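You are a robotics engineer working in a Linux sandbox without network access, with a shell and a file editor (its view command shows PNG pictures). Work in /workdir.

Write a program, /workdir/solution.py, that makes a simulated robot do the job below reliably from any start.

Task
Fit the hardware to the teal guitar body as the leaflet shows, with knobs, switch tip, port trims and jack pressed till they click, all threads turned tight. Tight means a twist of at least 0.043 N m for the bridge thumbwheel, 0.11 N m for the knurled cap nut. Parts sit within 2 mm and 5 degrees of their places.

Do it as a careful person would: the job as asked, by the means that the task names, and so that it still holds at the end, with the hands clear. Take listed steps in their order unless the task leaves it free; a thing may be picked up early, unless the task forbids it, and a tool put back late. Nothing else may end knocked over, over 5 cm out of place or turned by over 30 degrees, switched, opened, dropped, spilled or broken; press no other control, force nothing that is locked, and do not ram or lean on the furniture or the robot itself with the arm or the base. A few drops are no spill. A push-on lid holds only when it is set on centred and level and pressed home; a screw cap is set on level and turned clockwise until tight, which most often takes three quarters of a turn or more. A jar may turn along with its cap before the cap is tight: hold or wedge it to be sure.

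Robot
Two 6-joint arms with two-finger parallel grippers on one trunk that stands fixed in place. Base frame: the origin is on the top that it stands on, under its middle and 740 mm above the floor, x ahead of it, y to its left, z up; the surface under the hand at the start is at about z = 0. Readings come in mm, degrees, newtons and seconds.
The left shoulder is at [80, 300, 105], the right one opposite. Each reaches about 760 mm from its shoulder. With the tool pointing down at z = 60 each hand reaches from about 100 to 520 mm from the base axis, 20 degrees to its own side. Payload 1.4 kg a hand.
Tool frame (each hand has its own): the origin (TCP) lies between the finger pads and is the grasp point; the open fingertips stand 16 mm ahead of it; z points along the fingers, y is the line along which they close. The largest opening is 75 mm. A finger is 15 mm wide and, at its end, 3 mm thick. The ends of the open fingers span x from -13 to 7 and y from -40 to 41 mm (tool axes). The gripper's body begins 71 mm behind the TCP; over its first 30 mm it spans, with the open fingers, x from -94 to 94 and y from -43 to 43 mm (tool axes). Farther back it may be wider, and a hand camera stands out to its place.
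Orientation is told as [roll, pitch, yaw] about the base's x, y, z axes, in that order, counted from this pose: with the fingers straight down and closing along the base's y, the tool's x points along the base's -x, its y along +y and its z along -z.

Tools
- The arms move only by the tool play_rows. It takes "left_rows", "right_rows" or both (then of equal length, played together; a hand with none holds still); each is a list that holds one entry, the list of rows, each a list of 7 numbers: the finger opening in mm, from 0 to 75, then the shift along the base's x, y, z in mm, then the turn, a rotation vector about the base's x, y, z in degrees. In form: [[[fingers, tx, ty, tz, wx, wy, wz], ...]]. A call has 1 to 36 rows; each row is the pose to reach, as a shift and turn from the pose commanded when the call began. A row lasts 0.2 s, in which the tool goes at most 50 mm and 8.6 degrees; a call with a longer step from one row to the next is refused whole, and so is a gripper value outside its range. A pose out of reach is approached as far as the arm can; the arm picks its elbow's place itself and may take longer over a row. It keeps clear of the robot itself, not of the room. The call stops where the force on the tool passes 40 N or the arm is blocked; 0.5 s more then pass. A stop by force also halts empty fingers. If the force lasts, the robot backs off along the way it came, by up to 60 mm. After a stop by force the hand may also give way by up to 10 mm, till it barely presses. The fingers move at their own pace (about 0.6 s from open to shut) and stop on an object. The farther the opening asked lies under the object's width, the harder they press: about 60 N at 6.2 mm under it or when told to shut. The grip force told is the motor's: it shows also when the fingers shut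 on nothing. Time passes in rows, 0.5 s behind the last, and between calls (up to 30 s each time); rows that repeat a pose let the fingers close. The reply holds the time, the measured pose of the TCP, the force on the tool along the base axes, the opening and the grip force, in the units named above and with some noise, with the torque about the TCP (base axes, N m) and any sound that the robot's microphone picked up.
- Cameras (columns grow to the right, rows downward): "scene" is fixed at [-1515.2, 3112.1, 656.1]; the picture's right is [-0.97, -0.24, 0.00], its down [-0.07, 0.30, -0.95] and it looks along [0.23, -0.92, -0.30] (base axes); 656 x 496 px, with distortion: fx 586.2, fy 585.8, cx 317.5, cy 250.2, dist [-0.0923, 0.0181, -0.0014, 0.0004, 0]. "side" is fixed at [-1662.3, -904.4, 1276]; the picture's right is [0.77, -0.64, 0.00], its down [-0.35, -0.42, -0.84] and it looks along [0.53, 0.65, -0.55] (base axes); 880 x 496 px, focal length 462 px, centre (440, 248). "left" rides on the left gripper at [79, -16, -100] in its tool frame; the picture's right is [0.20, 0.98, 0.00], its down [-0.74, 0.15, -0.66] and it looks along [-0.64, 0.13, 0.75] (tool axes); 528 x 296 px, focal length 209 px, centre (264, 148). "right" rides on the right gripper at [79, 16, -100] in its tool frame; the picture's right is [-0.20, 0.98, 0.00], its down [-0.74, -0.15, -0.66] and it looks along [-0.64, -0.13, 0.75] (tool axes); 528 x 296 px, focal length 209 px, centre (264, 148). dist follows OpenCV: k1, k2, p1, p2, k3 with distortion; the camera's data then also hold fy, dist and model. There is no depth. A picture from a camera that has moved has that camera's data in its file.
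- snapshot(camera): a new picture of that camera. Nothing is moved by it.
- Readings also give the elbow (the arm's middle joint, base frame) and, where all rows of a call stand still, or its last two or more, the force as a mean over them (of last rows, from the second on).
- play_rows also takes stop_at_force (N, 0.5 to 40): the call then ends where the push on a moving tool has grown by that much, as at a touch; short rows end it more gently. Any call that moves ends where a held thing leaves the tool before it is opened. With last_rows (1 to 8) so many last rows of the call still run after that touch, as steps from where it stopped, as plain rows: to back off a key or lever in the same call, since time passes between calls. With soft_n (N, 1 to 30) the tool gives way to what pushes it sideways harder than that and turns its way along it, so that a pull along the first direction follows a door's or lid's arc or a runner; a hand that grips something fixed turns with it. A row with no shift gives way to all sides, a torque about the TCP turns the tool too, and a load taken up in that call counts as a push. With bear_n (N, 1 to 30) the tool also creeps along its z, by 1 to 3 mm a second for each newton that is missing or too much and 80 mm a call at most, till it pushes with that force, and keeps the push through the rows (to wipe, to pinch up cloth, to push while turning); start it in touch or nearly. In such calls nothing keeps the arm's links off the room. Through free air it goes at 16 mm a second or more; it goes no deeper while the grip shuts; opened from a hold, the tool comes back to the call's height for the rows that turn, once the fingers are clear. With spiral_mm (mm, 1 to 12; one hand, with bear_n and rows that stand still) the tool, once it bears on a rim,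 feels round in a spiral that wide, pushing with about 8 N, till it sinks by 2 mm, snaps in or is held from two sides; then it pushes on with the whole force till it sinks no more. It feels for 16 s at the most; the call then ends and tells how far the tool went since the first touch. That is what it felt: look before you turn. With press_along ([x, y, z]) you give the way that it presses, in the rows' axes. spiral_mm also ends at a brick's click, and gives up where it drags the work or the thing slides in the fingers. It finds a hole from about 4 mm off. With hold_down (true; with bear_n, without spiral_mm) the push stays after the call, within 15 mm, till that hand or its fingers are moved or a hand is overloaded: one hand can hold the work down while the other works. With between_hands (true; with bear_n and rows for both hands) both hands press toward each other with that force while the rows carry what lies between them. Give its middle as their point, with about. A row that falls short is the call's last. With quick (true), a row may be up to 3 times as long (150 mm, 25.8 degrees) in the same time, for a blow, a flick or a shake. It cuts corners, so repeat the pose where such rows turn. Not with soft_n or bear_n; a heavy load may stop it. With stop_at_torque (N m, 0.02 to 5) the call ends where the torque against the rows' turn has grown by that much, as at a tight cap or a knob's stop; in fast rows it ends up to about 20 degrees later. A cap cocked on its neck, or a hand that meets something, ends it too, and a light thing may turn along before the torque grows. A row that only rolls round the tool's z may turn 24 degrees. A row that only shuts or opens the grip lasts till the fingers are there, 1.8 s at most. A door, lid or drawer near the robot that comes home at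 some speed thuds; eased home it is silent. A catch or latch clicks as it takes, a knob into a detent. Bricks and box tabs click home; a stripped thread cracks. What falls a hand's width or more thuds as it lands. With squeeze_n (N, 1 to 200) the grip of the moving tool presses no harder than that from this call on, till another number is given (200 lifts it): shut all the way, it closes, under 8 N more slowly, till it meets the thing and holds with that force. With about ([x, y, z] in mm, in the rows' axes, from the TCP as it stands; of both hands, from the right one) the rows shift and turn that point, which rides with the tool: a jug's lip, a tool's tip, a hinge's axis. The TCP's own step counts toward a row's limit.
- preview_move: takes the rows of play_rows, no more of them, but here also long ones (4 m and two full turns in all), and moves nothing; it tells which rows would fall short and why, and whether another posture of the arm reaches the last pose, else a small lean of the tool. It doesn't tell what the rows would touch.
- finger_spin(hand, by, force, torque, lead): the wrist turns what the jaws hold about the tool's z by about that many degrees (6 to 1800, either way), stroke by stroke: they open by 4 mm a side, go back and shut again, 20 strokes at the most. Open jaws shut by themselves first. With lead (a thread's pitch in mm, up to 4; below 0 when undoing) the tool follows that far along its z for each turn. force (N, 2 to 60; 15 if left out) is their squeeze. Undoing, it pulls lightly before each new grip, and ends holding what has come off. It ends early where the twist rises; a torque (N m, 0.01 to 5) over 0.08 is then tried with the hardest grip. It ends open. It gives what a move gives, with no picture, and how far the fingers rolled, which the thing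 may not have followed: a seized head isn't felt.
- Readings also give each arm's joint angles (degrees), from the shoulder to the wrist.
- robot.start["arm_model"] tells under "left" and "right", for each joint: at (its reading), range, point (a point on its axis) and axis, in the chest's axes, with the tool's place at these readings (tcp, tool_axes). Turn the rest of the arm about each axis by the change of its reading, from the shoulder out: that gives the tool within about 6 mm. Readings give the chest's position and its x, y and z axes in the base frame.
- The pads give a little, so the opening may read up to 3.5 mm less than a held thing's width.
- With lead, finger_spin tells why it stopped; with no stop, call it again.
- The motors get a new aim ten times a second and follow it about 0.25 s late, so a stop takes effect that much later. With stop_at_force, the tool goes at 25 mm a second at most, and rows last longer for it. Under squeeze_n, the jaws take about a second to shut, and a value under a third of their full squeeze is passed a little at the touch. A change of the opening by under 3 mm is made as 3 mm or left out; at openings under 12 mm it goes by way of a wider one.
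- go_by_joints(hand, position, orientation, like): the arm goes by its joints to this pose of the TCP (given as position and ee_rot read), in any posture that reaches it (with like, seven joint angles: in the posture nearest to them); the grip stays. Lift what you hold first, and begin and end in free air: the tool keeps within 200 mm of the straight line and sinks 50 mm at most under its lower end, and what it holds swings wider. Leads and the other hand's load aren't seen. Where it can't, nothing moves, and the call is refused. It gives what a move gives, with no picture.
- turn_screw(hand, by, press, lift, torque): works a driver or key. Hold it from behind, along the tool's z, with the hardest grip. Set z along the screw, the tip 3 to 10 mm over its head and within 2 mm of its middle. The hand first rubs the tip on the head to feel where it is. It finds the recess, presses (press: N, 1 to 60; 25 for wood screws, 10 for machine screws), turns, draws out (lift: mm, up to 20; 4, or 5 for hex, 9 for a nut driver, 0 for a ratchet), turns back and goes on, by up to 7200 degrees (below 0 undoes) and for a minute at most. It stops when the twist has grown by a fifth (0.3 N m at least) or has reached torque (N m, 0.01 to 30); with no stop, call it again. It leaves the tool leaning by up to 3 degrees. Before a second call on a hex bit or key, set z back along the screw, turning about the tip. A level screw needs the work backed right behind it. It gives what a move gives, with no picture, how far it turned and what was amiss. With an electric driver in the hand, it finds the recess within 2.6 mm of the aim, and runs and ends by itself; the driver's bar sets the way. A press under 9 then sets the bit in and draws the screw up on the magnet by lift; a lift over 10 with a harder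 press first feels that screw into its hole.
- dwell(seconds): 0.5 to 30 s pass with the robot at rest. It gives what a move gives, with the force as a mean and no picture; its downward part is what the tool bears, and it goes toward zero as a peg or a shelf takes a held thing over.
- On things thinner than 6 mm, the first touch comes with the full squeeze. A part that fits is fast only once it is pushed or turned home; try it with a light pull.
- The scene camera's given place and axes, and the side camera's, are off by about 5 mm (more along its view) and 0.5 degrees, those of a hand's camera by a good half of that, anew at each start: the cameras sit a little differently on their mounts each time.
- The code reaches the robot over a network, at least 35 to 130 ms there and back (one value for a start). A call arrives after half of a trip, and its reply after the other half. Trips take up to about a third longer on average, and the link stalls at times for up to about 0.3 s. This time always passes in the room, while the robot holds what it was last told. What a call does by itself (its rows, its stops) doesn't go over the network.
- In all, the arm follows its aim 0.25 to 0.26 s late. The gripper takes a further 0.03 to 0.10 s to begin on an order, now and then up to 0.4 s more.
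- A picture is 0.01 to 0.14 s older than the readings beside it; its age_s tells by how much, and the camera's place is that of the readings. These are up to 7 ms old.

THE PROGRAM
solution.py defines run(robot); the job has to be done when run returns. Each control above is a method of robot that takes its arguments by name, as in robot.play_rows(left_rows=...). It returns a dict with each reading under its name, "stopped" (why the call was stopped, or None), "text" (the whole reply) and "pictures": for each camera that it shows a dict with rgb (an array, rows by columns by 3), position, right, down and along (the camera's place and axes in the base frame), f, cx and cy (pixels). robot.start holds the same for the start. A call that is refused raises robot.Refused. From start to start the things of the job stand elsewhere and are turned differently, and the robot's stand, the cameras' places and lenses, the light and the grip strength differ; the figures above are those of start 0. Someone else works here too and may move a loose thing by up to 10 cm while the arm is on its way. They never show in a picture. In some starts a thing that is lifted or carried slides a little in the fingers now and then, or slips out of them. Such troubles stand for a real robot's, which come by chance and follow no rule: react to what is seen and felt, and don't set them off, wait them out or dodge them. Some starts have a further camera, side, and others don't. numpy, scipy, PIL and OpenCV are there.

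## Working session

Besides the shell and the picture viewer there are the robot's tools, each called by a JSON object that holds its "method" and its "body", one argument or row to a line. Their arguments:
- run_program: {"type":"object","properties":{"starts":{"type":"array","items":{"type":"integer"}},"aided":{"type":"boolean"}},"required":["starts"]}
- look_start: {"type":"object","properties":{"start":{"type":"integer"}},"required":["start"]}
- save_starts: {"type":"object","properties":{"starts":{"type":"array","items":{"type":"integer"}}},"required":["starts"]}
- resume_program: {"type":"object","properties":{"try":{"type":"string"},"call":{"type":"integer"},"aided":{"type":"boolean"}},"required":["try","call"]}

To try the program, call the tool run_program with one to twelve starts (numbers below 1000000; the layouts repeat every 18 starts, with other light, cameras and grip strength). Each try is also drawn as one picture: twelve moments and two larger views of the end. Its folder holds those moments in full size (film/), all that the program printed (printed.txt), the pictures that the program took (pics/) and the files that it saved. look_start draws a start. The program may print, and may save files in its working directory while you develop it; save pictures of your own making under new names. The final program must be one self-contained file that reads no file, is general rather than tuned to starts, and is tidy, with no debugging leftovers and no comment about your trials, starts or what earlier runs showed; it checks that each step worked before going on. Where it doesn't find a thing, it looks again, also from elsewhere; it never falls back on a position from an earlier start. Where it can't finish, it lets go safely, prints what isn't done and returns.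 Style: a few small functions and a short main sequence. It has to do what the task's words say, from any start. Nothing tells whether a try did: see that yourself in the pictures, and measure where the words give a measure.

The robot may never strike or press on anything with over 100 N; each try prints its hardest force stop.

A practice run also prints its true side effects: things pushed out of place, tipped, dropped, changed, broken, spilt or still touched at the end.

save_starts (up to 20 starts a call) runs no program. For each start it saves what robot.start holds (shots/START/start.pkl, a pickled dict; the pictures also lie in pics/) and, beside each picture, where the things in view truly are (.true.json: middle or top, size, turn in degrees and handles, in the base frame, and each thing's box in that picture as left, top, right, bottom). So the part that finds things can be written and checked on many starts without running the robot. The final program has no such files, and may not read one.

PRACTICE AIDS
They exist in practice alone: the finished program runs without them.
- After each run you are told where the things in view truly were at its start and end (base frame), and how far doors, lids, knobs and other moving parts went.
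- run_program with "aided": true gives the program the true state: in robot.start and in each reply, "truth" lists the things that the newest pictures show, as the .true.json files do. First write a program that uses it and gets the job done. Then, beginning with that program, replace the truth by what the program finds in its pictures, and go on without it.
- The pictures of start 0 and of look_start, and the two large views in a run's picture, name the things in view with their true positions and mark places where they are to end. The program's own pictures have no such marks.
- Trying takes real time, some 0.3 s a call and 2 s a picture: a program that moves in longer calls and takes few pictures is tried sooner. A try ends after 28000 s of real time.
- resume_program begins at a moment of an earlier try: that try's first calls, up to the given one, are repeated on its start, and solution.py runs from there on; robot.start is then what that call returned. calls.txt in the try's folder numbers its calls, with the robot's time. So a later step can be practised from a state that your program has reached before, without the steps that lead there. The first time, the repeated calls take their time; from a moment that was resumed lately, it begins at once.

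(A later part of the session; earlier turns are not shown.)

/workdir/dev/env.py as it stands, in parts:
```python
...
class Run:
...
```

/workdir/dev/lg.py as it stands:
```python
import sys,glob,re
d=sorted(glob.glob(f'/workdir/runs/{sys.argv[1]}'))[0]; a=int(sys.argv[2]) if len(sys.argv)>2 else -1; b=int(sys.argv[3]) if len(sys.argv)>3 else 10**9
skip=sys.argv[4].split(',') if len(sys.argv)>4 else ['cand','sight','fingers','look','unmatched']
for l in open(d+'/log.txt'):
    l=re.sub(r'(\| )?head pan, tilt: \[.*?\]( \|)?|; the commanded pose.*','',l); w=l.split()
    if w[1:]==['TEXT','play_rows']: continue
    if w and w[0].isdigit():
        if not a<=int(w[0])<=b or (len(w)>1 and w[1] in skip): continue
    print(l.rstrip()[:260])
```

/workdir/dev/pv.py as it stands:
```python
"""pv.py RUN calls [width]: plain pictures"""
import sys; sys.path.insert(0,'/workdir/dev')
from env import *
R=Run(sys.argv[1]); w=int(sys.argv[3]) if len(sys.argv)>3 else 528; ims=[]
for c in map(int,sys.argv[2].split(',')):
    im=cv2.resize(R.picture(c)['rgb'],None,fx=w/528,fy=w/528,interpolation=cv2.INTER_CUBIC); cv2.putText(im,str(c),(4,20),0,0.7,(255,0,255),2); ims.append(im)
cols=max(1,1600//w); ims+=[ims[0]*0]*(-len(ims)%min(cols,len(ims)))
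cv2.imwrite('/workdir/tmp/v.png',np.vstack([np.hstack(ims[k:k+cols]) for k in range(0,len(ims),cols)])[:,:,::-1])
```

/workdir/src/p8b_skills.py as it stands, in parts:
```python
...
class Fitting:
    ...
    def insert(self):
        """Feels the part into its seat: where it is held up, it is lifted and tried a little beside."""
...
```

View /workdir/tmp/v.png

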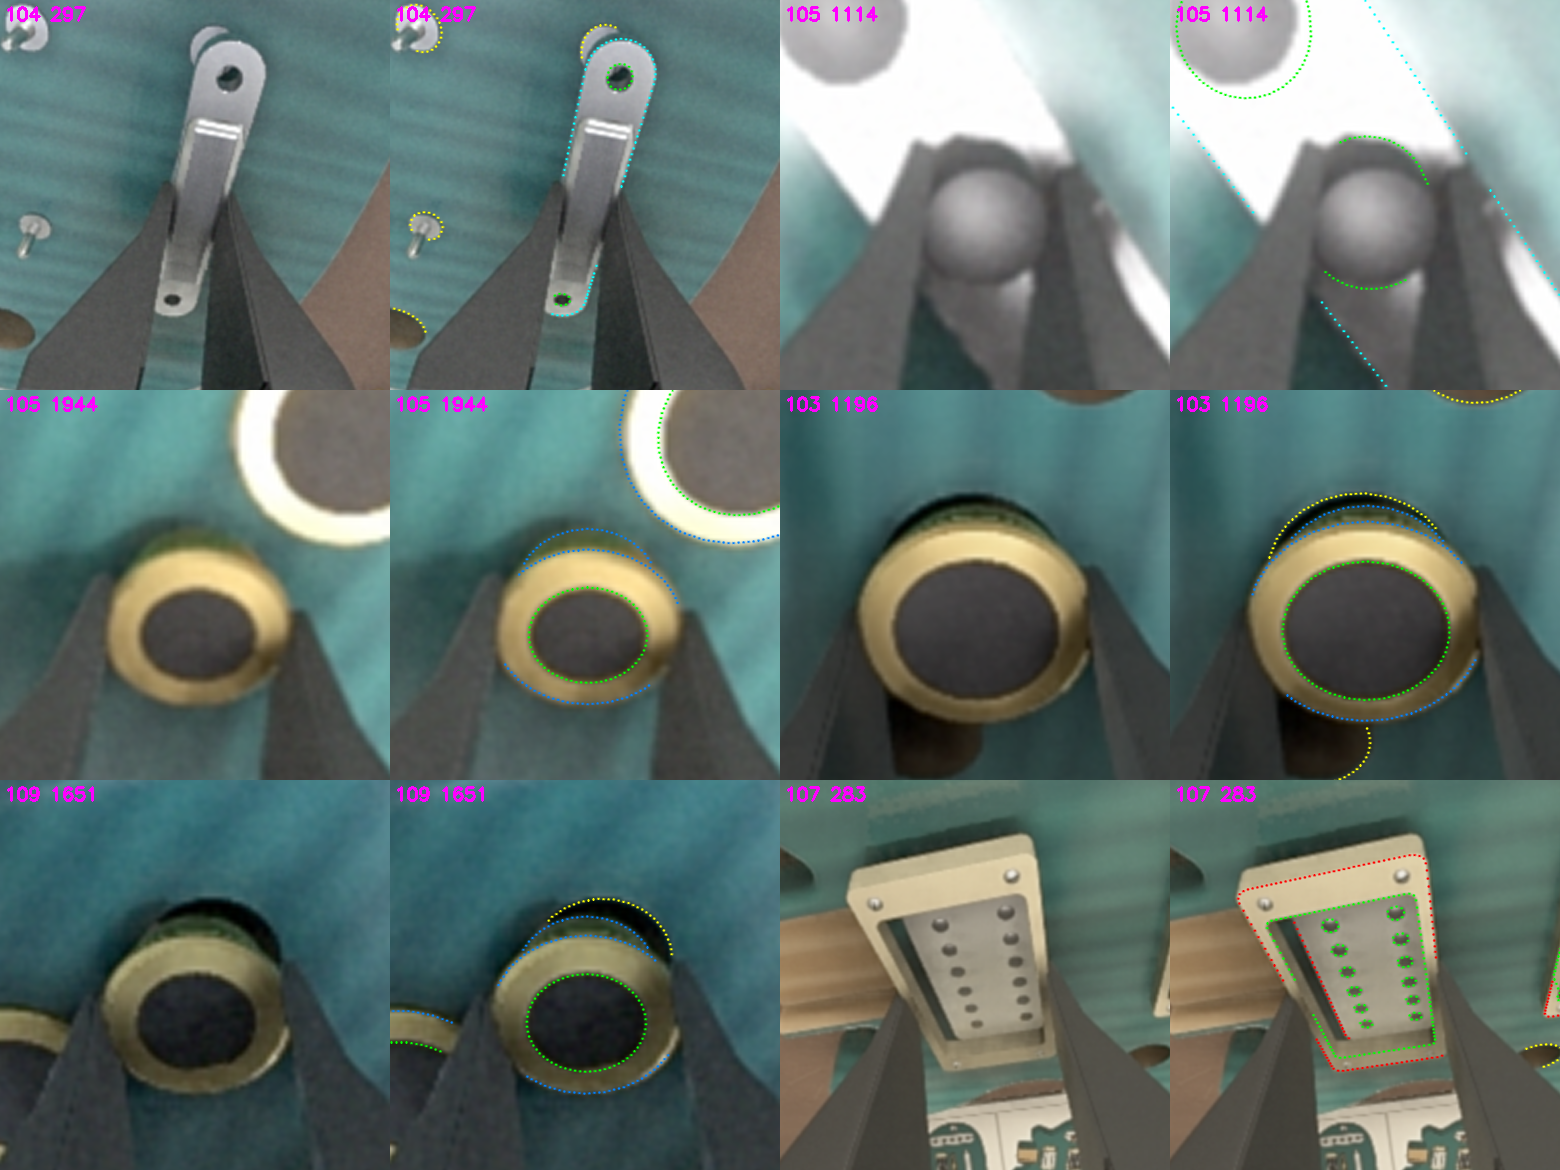

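```bash
cd /workdir; sed -n '/^def fetch/,$p' src_v6/p8b_skills.py; python3 dev/lg.py 029_start109 585 700 push,line,load,focus,look,cand,sight,fingers,unmatched,locate | cut -c1-170
```

```text
def fetch(cell, seat, host, lost):
    """Plans the next move of a part for a seat; where none is known, it is sought, first where it was lost."""
    for _ in range(2):
        cell.search(seat.kind, lost)
        goals, loose = turned(flat(z=seat.release) @ host.pose @ seat.offset, seat.kind.turns), cell.scene.loose(seat.kind)
        plan = min((plan_move(cell, [thing for thing in loose if thing.rest is rest], goals, seat.entry - seat.release + 16)
                    for rest in dict.fromkeys(thing.rest for thing in loose)), key=lambda plan: plan.cost)
        note('PLAN', seat.kind.name, plan.arm.name, plan.cost, plan.direct, 180 - tilt_of(plan.thing.pose @ plan.stance), 180 - tilt_of(plan.target @ inv(plan.load.hold)), plan.thing.pose[:2, 3], plan.gap)  # dev
        if plan.cost < NO_WAY:
            return plan
        cell.look_around(plan.thing.pose, 130)
    raise Trouble(f'the {seat.kind.name} is out of reach')


def bring(cell, seat):
    """Brings a part to its seat, trying again after a mishap; gives the fitting."""
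    host, lost = cell.fitted.get(seat.host, cell.body), cell.body.pose
    for _ in range(12):
        plan = fetch(cell, seat, host, lost)
        fitting = seat.fitting(cell, plan.arm, seat, host, flat(z=-seat.release) @ inv(host.pose) @ plan.target)
        try:
            pick(cell, plan)
            if plan.direct:
                fitting.arrive()
                fitting.set_in()
                fitting.let_go()
            else:
                put_down(cell, plan.arm, plan.target)
        except Trouble as trouble:
            lost = plan.arm.tool
            recover(cell, trouble)
        if seat in cell.fitted:
            return fitting
    raise Trouble(f'the {seat.kind.name} could not be fitted')


def fit_part(cell, seat):
    """Fits a part; tells whether it is confirmed to be fast."""
    fitting = bring(cell, seat)
    for _ in range(3):
        try:
            return fitting.secure()
        except Trouble as trouble:
            recover(cell, trouble)
    return False
585 gripped 14.7 16 [0.10 0.20 0.70]
587 TEXT play_rows stopped in row 4 (left hand): the torque grew by the amount asked
587 STROKE 2184.0 0.02 -0.02 14.7 [-1.40 1.20 0.10] stopped in row 4 (left hand): the torque grew by the amount asked
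591 gripped 14.7 16 [0.10 0.00 -0.60]
592 TEXT play_rows stopped in row 3 (left hand): the torque grew by the amount asked
592 STROKE 2184.0 0.03 -0.04 14.7 [-1.30 0.40 0.20] stopped in row 3 (left hand): the torque grew by the amount asked
595 INSPECT cap nut 0.80 81 0.60 [-0.22 0.24 0.46 0.89 0.44 0.00]
595 CHECKPOINT cap nut real 2459 cpu 52
595 PLAN thumbwheel right 11.0 True 7.00 7.00 [259.4 -505.1 19.9] 31 0.00 0.00
603 at grasp [-0.26 -0.53 0.03 -0.08 -0.12 0.16]
604 gripped 16.6 18 [-0.50 0.40 0.30]
619 PROBE thumbwheel -0.29 [0.53 0.36 -0.76] [-3.37 3.38 17.5 -0.16 0.09 -0.24] [2.50 2.00 6.30]
632 TRY thumbwheel 0 [0.00 0.00] [0.29 -0.54 16.2 0.08 0.07 -0.25] 17.8 [1.30 1.30 6.80]
640 TRY thumbwheel 1 [-0.15 0.27] [-1.72 -0.18 15.6 -0.13 0.23 0.11] 17.8 [2.10 1.80 5.50]
652 TRY thumbwheel 2 [0.43 0.33] [-0.96 -0.40 15.4 0.03 0.04 0.17] 17.8 [1.90 1.40 7.70]
656 WIGGLE 3 15.8 14.8 [-2.36 -2.31 14.8 -0.33 0.66 -0.28]
665 SLIP 0.31 0.58 [0.75 0.02 -2.47 0.00 -0.03 0.00]
665 WIGGLE 5 15.2 0.93 [-1.72 -5.61 0.93 -0.69 0.35 -0.27]
668 RANGE right 0 96 14.0
674 gripped 3.80 18 [-1.20 -1.00 2.70]
674 PRINT Mishap: the fingers did not close well on the thumbwheel.
676 RANGE right 0 92 14.0
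684 gripped 3.50 18 [0.80 0.40 0.40]
684 PRINT Mishap: the fingers did not close well on the thumbwheel.
686 RANGE right 0 96 14.0
692 gripped 4.20 18 [0.60 1.30 0.20]
692 PRINT Mishap: the fingers did not close well on the thumbwheel.
694 PRINT unconfirmed thumbwheel
694 CHECKPOINT thumbwheel real 2675 cpu 58
694 PLAN thumbwheel right 0.12 True 0.00 0.00 [299.3 -505.3 19.9] 31 0.00 0.00
```

```bash
cd /workdir; cat src/p5_scene.py
```

```text
# ------------------------------------------------------------------------------------ the bench

CORNER, EXTENT = np.array([-300, -1150]), np.array([1250, 2300])
FREE_RADIUS = 440
SIGHT = 500  # how far off a part can be made out
SURE = 0.7   # the share of its edges that proves a thing
FIXTURES = [drum(0, 0, 55, [0, 60], None), drum(0, 0, 32, [0, 800], None),
            *[piece for y in (300, -300) for piece in (block(60, y, 40, 105, 5, [0, 58], None),
                                                       drum(60, y, 55, [0, 165], None))]]


def cells(size):
    """The middles of the bench's cells of this size, as rows along x."""
    return (CORNER + size * (grid(*map(np.arange, EXTENT // size)) + 0.5)).reshape(*EXTENT // size, 2)


def disc(radius):
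    return cv2.getStructuringElement(cv2.MORPH_ELLIPSE, (2 * radius + 1,) * 2)


class Terrain:
    """The heights of everything on the bench, with three widths of margin around it."""
    NARROW, WIDE, VERY_WIDE = range(3)

    def __init__(self, walls, solids):
        heights = np.kron(walls, np.ones((5, 5), np.float32))
        for points in sorted(solids, key=lambda points: points[:, 2].max()):
            paint(heights, (points[:, 1::-1] - CORNER[::-1]) / 2, float(points[:, 2].max()))
        heights = np.maximum(heights, np.kron(walls, np.ones((5, 5), np.float32)))
        self.maps = [cv2.dilate(heights, disc(radius)) for radius in (1, 4, 20)]

    def clearance(self, points, margin):
        """How high the lowest of each set of points is above what lies under it."""
        index = np.clip((points[..., :2] - CORNER) // 2, 0, EXTENT // 2 - 1).astype(int)
        return (points[..., 2] - self.maps[margin][index[..., 0], index[..., 1]]).min(-1)


@dataclass(eq=False)
class Thing:
    """Something on the bench. Things that ride on one another share a place; loose parts have a rest.

    A part is upset when it lies on the body, aslant or overturned.
    """
    kind: Kind
    place: Place
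    offset: np.ndarray
    rest: Rest = None
    shape: list = None
    upset: bool = False

    @property
    def pose(self):
        return self.place.pose @ self.offset

    @property
    def model(self):
        if self.rest and self.rest.look:
            return self.rest.look, self.pose @ inv(self.rest.pose)
        return self.shape or self.kind.shape, self.pose


def clash(first, second):
    """Whether two things would stand on much the same ground, so that one of them is mistaken."""
    hulls = [hull_of(carry(thing.pose, thing.kind.points)[:, :2]) for thing in (first, second)]
    return (cv2.intersectConvexConvex(*hulls)[0] > 0.3 * min(map(cv2.contourArea, hulls))
            or first.kind is second.kind and norm(step_to(first.pose, second.pose)[:2]) < 18)


def model_of(things):
    return [thing.model for thing in sorted(things, key=lambda thing: thing.kind is BODY or -thing.pose[2, 3] - thing.kind.height)]


def things_at(rest, level):
    """The thing that rests at a level pose, and what it carries."""
    place = Place(level)
    riders = [Thing(kind, place, offset, UPRIGHTS[kind]) for kind, offset in PEGS if rest.kind is BOARD]
    return [Thing(rest.kind, place, rest.pose, rest, upset=bool(rest.look) or level[2, 3] > 1), *riders]


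def match_model(view, model, frame, doubt, reach=10):
    """Finds a model near where it is expected, given the doubt about the camera's pose."""
    distance, angle = 3 * doubt
    start = slide(view, model, frame[:3, 3], int(min(reach + view.f * np.radians(angle), 36)))
    lever = distance + np.radians(angle) * norm(frame[:3, 3] - view.camera[:3, 3])
    spread = 10 + lever, 10 + lever, 1 + lever, 0.3 + angle, 0.3 + angle, 3 + angle
    return fit(view, model, frame, spread, (10, 7, 5, 3, 2, 1.5) if angle > 1.5 else (4, 3, 2, 1.5, 1.5), start)


def best_covers(view, evidence, middle, patches, turns=1):
    """The three level poses near a point in which flat patches, each with a weight and margin, cover the most evidence."""
    pixels = view.project(middle + raised_to(grid(*[np.arange(-360, 361, 4)] * 2), 0))
    image = np.where(view.shows(pixels), view.at(evidence, pixels), 0).astype(np.float32).reshape(181, 181)
    trials = []
    for yaw in range(0, 360 // turns, 6):
        pattern = np.zeros((101, 101), np.float32)
        for points, *how in patches:
            paint(pattern, carry(flat(yaw=yaw), points)[:, 1::-1] / 4 + 50.5, *how)
        _, score, _, at = cv2.minMaxLoc(cv2.matchTemplate(image, pattern, cv2.TM_CCORR))
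        trials.append((score, flat(*middle + (4 * at[1] - 160, 4 * at[0] - 160, 0), yaw)))
    return [T for _, T in sorted(trials, key=lambda trial: -trial[0])[:3]]


def seek_body(view, model, doubt):
    """Finds the guitar body anywhere in a picture, by what breaks its lacquer; gives its pose and the match."""
    teal = view.teal() & (view.hidden == 0)
    if teal.sum() < 1500:
        return np.eye(4), Match(np.eye(4))
    middle = view.on_level(np.median(np.argwhere(teal), 0)[::-1], BODY_TOP)
    patches = [(carry(T, piece.points), 0.3 if piece is BODY.shape[-1] else -1) for shape, T in model[::-1] for piece in shape[::-1]]
    return max(((T, match_model(view, moved(T, model), T, np.maximum(doubt, (1, 0.6))))
                for T in best_covers(view, 2 * teal - 1, middle, patches)),
               key=lambda found: found[1].support * min(found[1].count, 300))


def seated(kind, T):
    """What shows of a part in a pose on or in the body."""
    return sunk(kind.shape, BODY_TOP - T[2, 3]) if T[2, 3] < BODY_TOP else kind.shape


def blobs(view, known):
    """The outlines of the whole, unexplained patches on the bench top; no part is green."""
    green = cv2.dilate(np.uint8(cv2.GaussianBlur(view.colour[..., 1], (0, 0), 1) < -0.22), disc(3))
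    odd = cv2.morphologyEx(np.uint8(~view.bare) & ~green & ~view.shadow(known, 2), cv2.MORPH_CLOSE, disc(1))
    by_bench = cv2.dilate(np.uint8(view.bare), disc(2))
    for outline in cv2.findContours(odd & ~view.hidden, cv2.RETR_EXTERNAL, cv2.CHAIN_APPROX_NONE)[0]:
        pixels = outline[:, 0] + 0.5
        if (cv2.contourArea(outline) > 25 and view.at(by_bench, pixels).mean() > 0.25
                and view.shows(pixels[:, None] + grid((-1, 1), (-1, 1)), 1).all()):
            yield hull_of((pixels[:, None] + grid((-0.2, 0.2), (-0.2, 0.2))).reshape(-1, 2))


def middle_of(hull):
    moments = cv2.moments(hull)
    return np.array([moments['m10'], moments['m01']]) / moments['m00']


def cover_with(view, hull, rest):
    """Lays a resting thing over a patch in all its turns; gives the overlaps and level poses, best first."""
    points = np.vstack([carry(thing.offset, thing.kind.points) for thing in things_at(rest, np.eye(4))])
    z, area, trials = points[:, 2].max() / 2, cv2.contourArea(hull), []
    middle = view.on_level(middle_of(hull), z)
    for yaw in np.arange(0, 360 / rest.turns, 5) if rest.turns < ROUND else [0]:
        level = flat(*middle[:2], 0, yaw)
        for _ in range(2):
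            outline = hull_of(view.project(carry(level, points)))
            if not 0.4 < cv2.contourArea(outline) / area < 2.5:
                break
            level = pose(middle - view.on_level(middle_of(outline), z)) @ level
        else:
            common = cv2.intersectConvexConvex(outline, hull)[0]
            trials.append((common / (area + cv2.contourArea(outline) - common), level))
    return sorted(trials, key=lambda trial: -trial[0])


def identify(view, hull, rests):
    """The things that a patch shows, or none."""
    best, found = 0.3, []
    if norm(view.on_level(middle_of(hull), 10) - view.camera[:3, 3]) > SIGHT - 20:
        return found
    patch = np.zeros_like(view.hidden)
    paint(patch, hull, 1)
    colour, glare = view.colour[patch > 0].mean(0), (view.rgb[patch > 0, 1] > 235).mean()
    for rest in rests:
        likeness = np.exp(-0.5 * norm((colour - COLOURS[rest.kind]) / (0.6, 0.2, 0.22 + glare)) ** 4)
        for overlap, level in cover_with(view, hull, rest)[:1] if likeness > best else []:
            for turn in (0, 180)[:(overlap > 0.5) * (1 + (rest.turns == 1))]:
                things = things_at(rest, level @ flat(yaw=turn))
                model = model_of(things)
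                start = slide(view, model, level[:3, 3], 2 + int(np.sqrt(cv2.contourArea(hull)) * (1 - overlap)))
                match = fit(view, model, level, (9, 9, 0.01, 0.01, 0.01, 6), (4, 3, 2, 1.5), start)
                note('cand', rest.kind.name, rest.turns, level[:2, 3], overlap, match.support, match.count, likeness, colour)  # dev
                if likeness * overlap * match.support > best:
                    best, found = likeness * overlap * match.support, things_at(rest, match.move @ things[0].place.pose)
                    found[0].place.merit = best
    return found


class Scene:
    """What is known of the bench: the things on it, and where its top is bare."""

    def __init__(self, gauges):
        self.gauges, self.things, self.empty_pegs = gauges, [], []
        self.bare = np.zeros(EXTENT // 10, bool)

    def find(self, kind):
        return [thing for thing in self.things if thing.kind is kind]

    def loose(self, kind):
        return [thing for thing in self.find(kind) if thing.rest]

    def remove(self, things):
        self.things = [thing for thing in self.things if thing not in things]

    def take(self, thing):
        """Notes that a thing was picked up."""
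        self.remove([thing])
        self.empty_pegs += [peg[1, 3] for _, peg in PEGS if np.array_equal(peg, thing.offset)]

    def lacking(self, kind):
        return len(self.find(kind)) < STOCK.get(kind, sum(rider is kind for rider, _ in PEGS))

    def group(self, place):
        return [thing for thing in self.things if thing.place is place]

    def without(self, view, place):
        """A view that leaves out all but what is at a place, and the body under it."""
        others = [thing for thing in self.things if thing.place is not place]
        return view.behind(model_of(thing for thing in others if thing.kind is not BODY or place.first[2, 3] < BODY_TOP / 2))

    def sight(self, arm, view, place, level, match, seen):
        """Takes in that a picture shows a place at match.move @ level; only a clear sighting proves that it has moved far."""
        level = match.move @ level
        sighting = arm.joints, arm.ways, inv(level) @ view.camera, arm.gauge.weight(match)
        surprise, group = arm.gauge.surprise((place, *sighting)), self.group(place)
        note('sight', group[-1].kind.name, match.support, match.count, surprise, step_to(place.pose, level))  # dev
        if surprise > 6:
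            if match.support < (SURE * (norm(step_to(place.pose, level)[:2]) > 12) if group[0].rest else 0.55):
                return
            place = Place(flat(*level[:2, 3], place.first[2, 3], yaw_of(level)))
            for thing in group:
                thing.place = place
        arm.gauge.sightings.append((place, *sighting))
        place.merit, seen[place] = max(place.merit, 0.3), match.support

    def check_place(self, arm, view, place, seen):
        """Looks for the things of a place near where they are expected."""
        model, own, loose = model_of(self.group(place)), self.without(view, place), self.group(place)[0].rest
        farthest, fewest = (SIGHT, 20) if loose else (650, 150)
        if norm(place.pose[:3, 3] - view.camera[:3, 3]) < farthest and len(own.edges(model)[0]) >= fewest:
            match = match_model(own, model, place.pose, arm.gauge.camera_doubt(arm.joints))
            faint = loose and match.support > 0.3 and view.stands_out(moved(match.move, model), view.bare) > 0.6
            if (match.support > 0.45 or faint) and match.count >= fewest:
                self.sight(arm, view, place, place.pose, match, seen)
            else:  # dev
                note('unmatched', self.group(place)[-1].kind.name, match.support, match.count, view.stands_out(moved(match.move, model), view.bare))  # dev

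    def check_body(self, arm, view, seen):
        """Looks for the body where it is expected, then all over the picture."""
        model = [(BODY.shape, np.eye(4))]
        for body in self.find(BODY):
            self.check_place(arm, view, body.place, seen)
            model = moved(inv(body.pose), model_of(self.group(body.place)))
        if not seen:
            level, match = seek_body(view, model, arm.gauge.camera_doubt(arm.joints))
            if match.support > 0.55 and match.count > 220:
                self.things = self.things or [Thing(BODY, Place(level), np.eye(4))]
                self.sight(arm, view, self.find(BODY)[0].place, level, match, seen)

    def refine(self, arm, view, rounds=1):
        adjust(self.gauges, rounds)
        view.camera = arm.camera

    def update(self, arm, view):
        """Learns all that a picture shows, and refines the gauges by it; gives how well each place shows."""
        seen = {}
        self.check_body(arm, view, seen)
        self.refine(arm, view, 2)
        if arm.gauge.camera_doubt(arm.joints)[1] < 0.75:
            for place in dict.fromkeys(thing.place for thing in self.things if thing.rest):
                self.check_place(arm, view, place, seen)
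            self.refine(arm, view)
            self.forget(view, seen)
            self.discover(arm, view, seen)
            self.refine(arm, view)
            self.map_bare(view)
        return seen

    def forget(self, view, seen):
        """Doubts, and in the end forgets, the things in whose place a picture shows the bare bench."""
        for thing in [thing for thing in self.things if thing.rest and thing.place not in seen]:
            covered = view.shadow(model_of([thing]), 0) > 0
            if covered.sum() > 60 and view.shows(view.project(carry(thing.pose, thing.kind.points))).all():
                thing.place.merit *= 0.25 if view.bare[covered].mean() > 0.8 else 1
                if view.bare[covered].mean() > 0.8: note('gone', thing.kind.name, thing.pose[:2, 3], thing.place.merit)  # dev
        self.remove([thing for thing in self.things if thing.place.merit < 0.07])

    def admit(self, arm, view, things, seen):
        """Takes in newly identified things, unless something surer is known to lie there."""
        place = things[0].place
        match = match_model(view, model_of(things), place.pose, arm.gauge.camera_doubt(arm.joints), 1)
        rivals = [thing for thing in self.things if thing.rest and clash(thing, things[0])]
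        if match.support < 0.33 or any(seen.get(rival.place, 0) > match.support - 0.07 for rival in rivals):
            return
        for rival in rivals:
            rival.place.merit *= 0.9
        if all(rival.place.merit < place.merit or self.group(rival.place)[0].rest is things[0].rest for rival in rivals):
            note('new', things[0].kind.name, place.pose[:2, 3], yaw_of(place.pose), place.merit)  # dev
            self.remove([thing for rival in rivals for thing in self.group(rival.place)])
            self.things += things[:1] + [rider for rider in things[1:] if rider.offset[1, 3] not in self.empty_pegs]
            self.sight(arm, view, place, place.pose, match, seen)

    def discover(self, arm, view, seen):
        """Takes in what is new in a picture."""
        known = model_of(thing for thing in self.things if seen.get(thing.place, 0) >= SURE or not thing.rest or thing.upset)
        rests = [rest for rest in RESTS if not rest.look and (rest.kind in STOCK or self.find(BOARD) and self.lacking(rest.kind))]
        for hull in blobs(view, known):
            self.bare &= norm(cells(10) - view.on_level(middle_of(hull), 0)[:2]) >= 16 * (cv2.contourArea(hull) > 60)
            if things := identify(view, hull, rests):
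                self.admit(arm, view, things, seen)

    def map_bare(self, view):
        """The bench counts as bare where a picture shows it, and right around the known things."""
        points, known = raised_to(cells(10), 0), [(FIXTURES, np.eye(4)), *model_of(self.things)]
        pixels, depths, beside = view.project(points), view.depth(points), np.zeros(self.bare.shape, np.uint8)
        for solid in solids_of(known):
            paint(beside, (solid[:, 1::-1] - CORNER[::-1]) / 10, 1, 3)
        shown, explained = (view.at(cv2.erode(np.uint8(mask), disc(1)), pixels) > 0
                            for mask in (view.bare, view.bare | view.shadow(known, 3)))
        self.bare |= (shown | explained & (beside > 0)) & view.shows(pixels) & (depths > 50) & (depths < 650)

    def islands(self):
        """The patches that were never seen bare, short of those too large for a part."""
        _, labels, sizes, _ = cv2.connectedComponentsWithStats(cv2.morphologyEx(
            (~self.bare).astype(np.uint8), cv2.MORPH_OPEN, np.ones((2, 2))), connectivity=4)
        return [cells(10)[labels == k] for k in range(1, len(sizes)) if max(sizes[k, 2:4]) < 34]

    def terrain(self, others=(), but=None):
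        """Where the top was never seen bare, out of the arms' free ground, something tall is assumed; past its rim, a wall."""
        near = np.min([norm(cells(10) - shoulder[:2, 3]) for shoulder in SHOULDERS.values()], 0) < FREE_RADIUS
        unknown = cv2.medianBlur(np.uint8(~self.bare & ~near), 5)
        bench = np.zeros_like(unknown)
        paint(bench, np.argwhere(unknown == 0)[:, ::-1] + 0.5, 1)
        walls = np.minimum(90 + 20 * cv2.distanceTransform(unknown, cv2.DIST_L2, 3), 300)
        walls += np.minimum(60 * cv2.distanceTransform(1 - bench, cv2.DIST_L2, 3), 600)
        things = model_of(thing for thing in self.things if thing is not but)
        return Terrain(unknown * walls, [*solids_of([(FIXTURES, np.eye(4)), *things]), *others])


class Hunt:
    """The search for a part that fell near a pose: the best guesses from each picture are tried on all of them.

    It may lie in any rest on the bench or the body, flat or aslant, or in one of some seats, given in the body's frame.
    """
    FLAT, ASLANT, SEATED = np.array([(6, 6, 0.01, 0.01, 0.01, 6), (6, 6, 5, 10, 10, 6), (0.7, 0.7, 4, 1, 1, 1)])

    def __init__(self, scene, kind, where, seats):
        self.kind, self.where, self.seats, self.body = kind, where, seats, scene.find(BODY)[0]
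        self.others = [thing for thing in scene.things if thing is not self.body]
        self.pictures, self.guesses, self.best, self.merit = [], [], None, 0

    def covers(self, view, rest, evidence):
        """Things of a rest that would cover the most evidence."""
        solids, half = solids_of([(self.kind.shape, rest.pose)]), carry(rest.pose, self.kind.points)[:, 2].max() / 2
        patches = [*[(points, -0.3, 3) for points in solids], *[(points, 1) for points in solids]]
        for z in (0, BODY_TOP):
            for T in best_covers(view, evidence, np.r_[self.where[:2, 3], z + half], patches, rest.turns):
                level = flat(z=-half) @ T
                if within(hull_of(OUTLINE), carry(inv(self.body.pose), [T[:3, 3]])[:, :2], 0)[0] == bool(z):
                    yield from things_at(rest, slide(view, model_of(things_at(rest, level)), T[:3, 3], 12) @ level)

    def fitted(self, view, explained, guess, spread, reaches=(3, 2, 1.5)):
        """How well a picture bears a guess out, and that guess moved to where it fits best."""
        match = fit(view, [guess.model], pose(guess.pose[:3, 3]), spread, reaches)
        T = match.move @ guess.pose
        place = Place(flat(*T[:2, 3], guess.place.first[2, 3], yaw_of(T @ inv(guess.rest.pose))))
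        guess = replace(guess, place=place, offset=inv(place.pose) @ T)
        points = carry(T, self.kind.points)
        shown = view.shows(view.project(points)).mean() * ramp(points[:, 2].min(), -7, -3)
        return match.support * ramp(view.stands_out([guess.model], explained), 0, 0.6) * ramp(match.count, 0, 70) * shown, guess

    def judged(self, guess, spread, trust):
        """The merit of a guess in its three best pictures, once all of them have refined it."""
        for picture in self.pictures:
            merit, refined = self.fitted(*picture, guess, spread / 3, (5, 3, 2, 1.5))
            guess = refined if merit > 0.3 else guess
        merits = sorted(self.fitted(*picture, guess, (0.7, 0.7, 0.3, 0.3, 0.3, 0.5))[0] for picture in self.pictures)
        note('judged', self.kind.name, tilt_of(guess.rest.pose), trust, guess.pose[:3, 3], tilt_of(guess.pose), merits, trust * sum(merits[-3:]) / 3)  # dev
        return trust * sum(merits[-3:]) / 3, guess, spread, trust

    def add(self, view):
        on_body = view.shadow([self.body.model], 0) > 0
        plain = view.teal() | view.bare & ~on_body
        explained = plain | view.wood() & on_body | (view.shadow(model_of(self.others), 1) > 0)
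        self.pictures.append((view, explained))
        fresh = [(Thing(self.kind, self.body.place, T, UPRIGHTS[self.kind], seated(self.kind, self.body.pose @ T), True), self.SEATED, 1.1)
                 for T in self.seats]
        for rest in [rest for rest in RESTS if rest.kind is self.kind]:
            trust = 0.9 if rest.look else 1
            for guess in self.covers(view, rest, 1.0 * ~explained - plain):
                fresh += [(guess, self.FLAT, trust), (replace(guess, upset=True), self.ASLANT, 0.88 * trust)]
        fresh = [(*self.fitted(view, explained, guess, spread, (7, 5, 4, 3, 2, 1.5)), spread, trust) for guess, spread, trust in fresh]
        fresh.sort(key=lambda guess: -guess[0] * guess[3])
        self.guesses = sorted((self.judged(*guess[1:]) for guess in self.guesses[:6] + fresh[:8]), key=lambda guess: -guess[0])
        self.merit, self.best = self.guesses[0][:2] if self.guesses else (0, None)
```

```bash
cd /workdir; python3 dev/lg.py 029_start108 80 150 push,line,load,cand,sight,fingers,unmatched,locate,island,look | cut -c1-170 | tail -32; echo; python3 dev/lg.py 029_start110 900 1600 push,line,load,cand,sight,fingers,unmatched,locate,island,look,focus,at,gripped,new,PROBE,gone | grep -v "^[0-9]* press" | cut -c1-130 | grep "snap\|INSPECT\|TAP\|PRESSED\|CHECKPOINT" | head -70
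```

```text
84 CHECKPOINT survey real 538 cpu 21
84 PLAN pickup ring right 205.2 False 0.00 [279.9 -613.7] [132.0 -108.0 0.00]
89 focus 1.00 391 [0.37 -0.50 -0.09 0.12 0.02 0.01]
93 at grasp [-0.71 -0.63 0.12 0.00 -0.03 -0.26]
94 gripped 45.0 46 [0.60 0.20 0.10]
104 put down [132.0 -108.0 0.00] 0.00 [0.30 0.20 2.80]
105 PLAN pickup ring left 201.9 True 20.0 [131.8 -108.8] [13.8 121.7 3.00]
112 focus 0.99 354 [-0.88 -0.28 0.34 -0.01 -0.03 -0.12]
113 at grasp [-0.49 -0.28 -0.56 0.07 -0.16 -0.15]
114 gripped 8.70 10 [-1.70 3.00 2.40]
118 focus 0.07 25 [0.88 -1.02 -0.00 0.00 0.00 -0.00]
119 focus 0.17 19 [-0.42 4.08 0.06 -0.00 0.00 -0.06]
119 PRINT Mishap: the knob is not where it was.
121 new knob [55.5 173.6] -1.03 0.95
126 put down [96.0 108.0 0.00] 0.00 [0.10 1.50 0.50]
131 PRINT Mishap: a knob is out of reach.
137 PRINT Mishap: a knob is out of reach.
143 PLAN black pickup right 3.37 True 0.00 0.00 [154.2 -442.2 0.00] 51 0.00 0.00
148 focus 0.84 317 [-0.26 -0.52 -0.33 -0.02 0.03 -0.02]
150 at grasp [-0.37 -0.35 0.73 -0.04 -0.01 -0.11]

919 INSPECT bridge 0.66 284 2.12 [0.37 0.03 -0.73 -7.24 -3.09 -0.44]
919 CHECKPOINT bridge real 3313 cpu 67
966 INSPECT control panel 0.62 545 0.75 [0.39 0.29 -0.12 0.52 -0.58 0.45]
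966 CHECKPOINT control panel real 3419 cpu 71
1007 TEXT play_rows heard: snap
1009 PRESSED -1.81 True
1012 INSPECT switch tip 0.78 28 1.60 [-0.05 0.17 1.34 2.07 2.37 -0.01]
1012 CHECKPOINT switch tip real 3562 cpu 74
1058 TEXT play_rows heard: snap
1060 PRESSED 0.25 True
1063 INSPECT knob 0.89 56 1.87 [0.33 0.11 1.49 0.84 -2.14 0.00]
1063 CHECKPOINT knob real 3694 cpu 79
1103 TEXT play_rows heard: snap
1105 PRESSED 0.39 True
1108 INSPECT knob 0.95 56 1.55 [0.18 0.30 1.15 2.29 -0.79 0.00]
1108 CHECKPOINT knob real 3787 cpu 82
1148 TEXT play_rows heard: snap
1150 PRESSED 0.91 True
1153 INSPECT knob 0.89 56 1.89 [0.43 0.04 1.32 2.11 -2.74 0.00]
1153 CHECKPOINT knob real 3884 cpu 85
1194 TEXT play_rows heard: snap
1196 PRESSED 0.28 True
1199 INSPECT knob 0.89 56 0.58 [-0.02 -0.44 0.40 -1.08 -0.04 -0.04]
1199 CHECKPOINT knob real 3985 cpu 88
1357 INSPECT jack 0.22 89 2.05 [-0.02 -0.03 1.71 0.05 -1.81 -0.00]
1357 TAP jack left 0.00
1382 INSPECT jack 0.35 95 4.06 [0.03 0.05 3.74 0.47 1.67 -0.01]
1382 TAP jack left 0.00
1404 INSPECT jack 0.36 94 3.10 [0.08 0.07 2.40 -0.72 3.84 0.00]
1404 CHECKPOINT jack real 4424 cpu 102
1439 INSPECT large port trim 0.73 159 0.72 [-0.07 -0.02 0.42 -0.02 0.87 -0.01]
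1439 TAP large port trim left 10.00
1456 TEXT play_rows heard: snap
1459 INSPECT large port trim 0.78 133 0.21 [0.10 -0.01 0.11 -0.18 -0.23 -0.00]
1459 CHECKPOINT large port trim real 4548 cpu 106
1504 INSPECT small port trim 0.87 120 1.97 [-0.17 0.20 1.70 -0.09 1.00 -0.02]
1504 TAP small port trim left 10.0
1521 TEXT play_rows heard: snap
1524 INSPECT small port trim 0.76 94 1.36 [0.15 0.10 1.01 -0.11 1.27 0.02]
1524 CHECKPOINT small port trim real 4699 cpu 110
1564 INSPECT small port trim 0.68 118 0.72 [-0.00 0.06 0.39 -0.79 0.92 0.00]
1564 TAP small port trim left 10.0
1582 TEXT play_rows heard: snap
1585 INSPECT small port trim 0.63 98 -1.39 [0.07 0.06 -1.51 -0.46 -0.01 0.01]
1585 CHECKPOINT small port trim real 4815 cpu 114
```

```bash
cd /workdir; python3 dev/lg.py 029_start110 1199 1404 push,line,load,cand,sight,fingers,unmatched,locate,island,look,focus,new,gone | cut -c1-150; python3 dev/pv.py 029_start108 117,118,119,121 780
```

```text
1199 INSPECT knob 0.89 56 0.58 [-0.02 -0.44 0.40 -1.08 -0.04 -0.04]
1199 CHECKPOINT knob real 3985 cpu 88
1199 PLAN jack right 192.1 True 41.0 39.5 [259.3 -401.5 7.18] 35 80.5 0.00
1209 at grasp [-0.05 -0.65 -1.50 -0.57 -0.04 0.07]
1210 gripped 20.4 22 [2.10 -1.10 7.00]
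1225 PROBE jack 0.70 [0.91 -0.12 -0.40] [1.50 5.08 21.7 -0.29 -0.26 -0.24] [-0.90 0.10 5.80]
1234 TRY jack 0 [0.00 0.00] [0.23 -0.42 21.6 -0.17 -0.11 0.01] 21.1 [0.50 2.10 4.90]
1245 TRY jack 1 [-0.36 0.24] [0.21 -0.45 21.7 0.14 -0.19 0.03] 21.1 [-1.10 1.80 5.30]
1255 TRY jack 2 [-0.48 0.65] [1.23 1.20 21.8 -0.12 -0.55 -0.31] 21.1 [-0.20 2.90 5.90]
1267 TRY jack 3 [-0.84 0.43] [2.87 0.02 21.6 -0.12 -1.34 -0.08] 21.1 [0.30 0.70 6.40]
1279 TRY jack 4 [-1.11 0.48] [0.10 1.06 22.3 0.10 -0.51 -0.05] 21.1 [-1.30 2.00 5.90]
1287 TRY jack 5 [-1.20 0.10] [3.35 -0.03 21.5 0.02 -1.34 0.06] 21.1 [-1.10 1.80 5.70]
1298 PROBE jack 1.21 [0.91 -0.11 -0.40] [1.11 4.56 22.2 0.02 -0.50 -0.01] [-1.00 1.90 4.30]
1301 SLIP 0.32 0.48 [2.05 0.28 -4.49 -0.00 0.01 -0.00]
1309 SLIP 0.35 0.46 [-2.98 0.07 1.74 0.00 0.01 -0.00]
1309 TRY jack 6 [-1.71 0.31] [5.02 0.22 22.2 -0.15 -0.49 -0.25] 21.2 [0.50 1.80 4.30]
1320 PROBE jack 0.96 [0.92 -0.11 -0.38] [4.40 3.88 22.0 -0.20 -0.98 -0.10] [0.20 1.60 4.10]
1332 TRY jack 7 [0.00 0.00] [1.86 -0.08 20.0 0.04 -0.81 -0.49] 21.2 [1.60 0.80 4.30]
1344 TRY jack 8 [-0.93 0.04] [1.80 -0.71 17.8 -0.08 -1.14 -0.31] 21.2 [0.50 -0.70 3.80]
1353 WIGGLE 3 18.0 8.19 [2.69 0.10 8.19 -0.00 -1.13 -0.25]
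1357 INSPECT jack 0.22 89 2.05 [-0.02 -0.03 1.71 0.05 -1.81 -0.00]
1357 TAP jack left 0.00
1376 press 7 -2.45 [-0.39 0.94] [3.20 3.00 25.4] 0
1377 press 7 -3.85 [-0.96 1.49] [4.30 2.80 29.0] 0
1378 press 7 -4.05 [-0.83 1.32] [3.10 4.20 31.3] 0
1379 press 12 -4.34 [-0.67 1.35] [3.80 2.20 34.5] 0
1382 INSPECT jack 0.35 95 4.06 [0.03 0.05 3.74 0.47 1.67 -0.01]
1382 TAP jack left 0.00
1396 press 7 -0.56 [0.07 -0.19] [-0.30 3.80 18.0] 0
1397 press 12 -1.45 [-0.11 -0.02] [0.10 2.80 25.1] 0
1398 press 17 -2.46 [-0.80 0.37] [1.30 3.00 27.6] 0
1399 press 22 -4.34 [-0.77 0.70] [0.70 3.00 28.9] 0
1400 press 22 -5.01 [-1.29 1.69] [1.20 3.70 28.6] 0
1401 press 27 -6.01 [-1.54 1.55] [0.70 1.50 36.3] 0
1404 INSPECT jack 0.36 94 3.10 [0.08 0.07 2.40 -0.72 3.84 0.00]
1404 CHECKPOINT jack real 4424 cpu 102
1404 PLAN large port trim left 31.3 True 10.00 10.0 [432.0 441.7 0.07] 52 0.00 0.00
```

View /workdir/tmp/v.png

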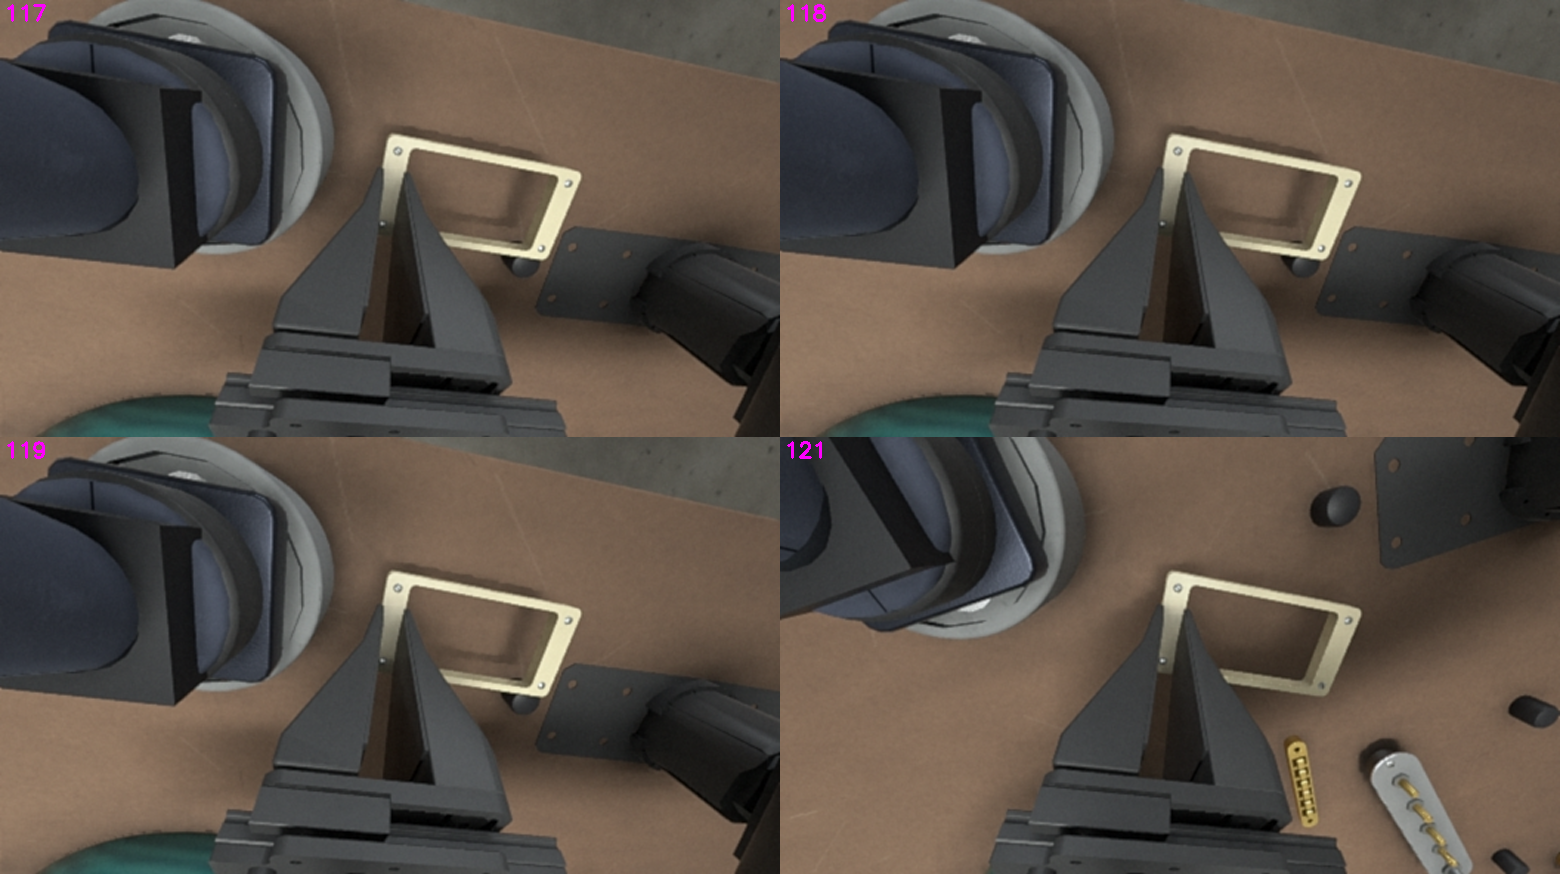

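```bash
cd /workdir; python3 - <<'EOF'
import sys; sys.path.insert(0,'/workdir/dev')
from env import *
R=Run('029_start110')
for i in range(1340,1406):
    n,k,r=R.log[i]
    if n!='snapshot': print(i,r.get('heard'),r['left_position'] if i>1356 else r['right_position'],r['left_ft_force'][2] if i>1356 else r['right_ft_force'][2],end=' | ')
print()
im=cv2.imread(R.dir+'/film.png'); print(im.shape); print(os.listdir(R.dir+'/film'))
EOF
python3 dev/pv.py 029_start110 1353,1357,1382,1404 780
```

```text
1340 None [213.4, 57.4, 60.9] 0.3 | 1341 None [214.1, 57.1, 58.6] 2.1 | 1342 None [215.1, 56.5, 57.8] 3.4 | 1343 None [216.1, 56.4, 57.2] 3.8 | 1345 None [216.2, 56.6, 57.5] 2.3 | 1346 None [214.8, 57.3, 56.3] 0.0 | 1347 None [215.1, 56.7, 53.8] 1.7 | 1348 None [215.3, 56.9, 52.6] 2.9 | 1349 None [215.5, 56.7, 51.3] 3.5 | 1350 None [215.3, 57.1, 49.7] 1.7 | 1351 None [215.9, 56.9, 48.4] 2.1 | 1352 None [216.6, 57.2, 47.8] 2.7 | 1354 None [216.6, 57.9, 48.9] -1.2 | 1355 None [216.0, 57.8, 48.9] -0.5 | 1356 None [214.7, 57.3, 78.4] -1.1 | 1358 None [6.7, 600.6, 190.6] 1.1 | 1359 None [6.7, 600.6, 190.6] 0.9 | 1360 None [332.3, 402.1, 147.3] -0.3 | 1361 None [210.1, 70.0, 106.5] -0.2 | 1363 None [209.4, 70.4, 74.8] 11.7 | 1365 None [209.3, 70.7, 73.7] 21.4 | 1366 None [208.1, 72.0, 71.4] 26.7 | 1367 None [208.2, 71.7, 69.8] 26.0 | 1368 None [208.3, 71.8, 70.1] 27.8 | 1369 None [208.0, 71.4, 69.9] 27.7 | 1370 None [209.9, 69.8, 74.0] 20.9 | 1371 None [210.2, 69.8, 74.5] 12.8 | 1372 None [209.8, 69.9, 73.9] 23.3 | 1373 None [209.7, 69.7, 72.4] 24.7 | 1374 None [209.4, 70.0, 71.8] 24.5 | 1375 None [210.0, 69.7, 73.0] 24.6 | 1376 None [209.5, 70.5, 70.6] 25.4 | 1377 None [208.8, 71.0, 69.2] 29.0 | 1378 None [208.7, 70.7, 69.0] 31.3 | 1379 None [209.2, 71.0, 68.7] 34.5 | 1380 None [209.1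, 70.5, 71.7] 25.0 | 1381 None [215.2, 63.3, 94.3] -0.6 | 1383 None [209.7, 69.7, 107.7] 1.2 | 1385 None [209.5, 71.7, 74.0] 8.7 | 1387 None [208.8, 71.4, 72.8] 18.4 | 1388 None [208.6, 71.5, 72.2] 24.2 | 1389 None [207.9, 72.1, 70.7] 25.1 | 1390 None [207.8, 72.4, 70.4] 26.5 | 1391 None [208.0, 72.1, 69.4] 27.5 | 1392 None [209.2, 70.2, 73.3] 14.2 | 1393 None [209.7, 70.4, 73.9] 8.5 | 1394 None [209.7, 70.4, 73.5] 14.2 | 1395 None [209.6, 70.4, 73.6] 9.8 | 1396 None [209.6, 70.2, 73.0] 18.0 | 1397 None [209.8, 70.6, 72.2] 25.1 | 1398 None [209.3, 71.1, 71.2] 27.6 | 1399 None [209.1, 71.3, 69.3] 28.9 | 1400 None [208.3, 72.1, 68.6] 28.6 | 1401 None [208.5, 72.3, 67.6] 36.3 | 1402 None [209.5, 70.0, 73.2] 13.3 | 1403 None [220.9, 58.4, 97.2] -0.7 | 1405 None [429.9, 442.1, 79.5] -0.9 | 
(1000, 1280, 3)
['04_352s.png', '02_143s.png', '06_832s.png', '03_229s.png', '09_1564s.png', '01_57s.png', '00_0s.png', '07_1028s.png', '10_2133s.png', '05_535s.png', '11_2395s.png', '08_1268s.png']
```

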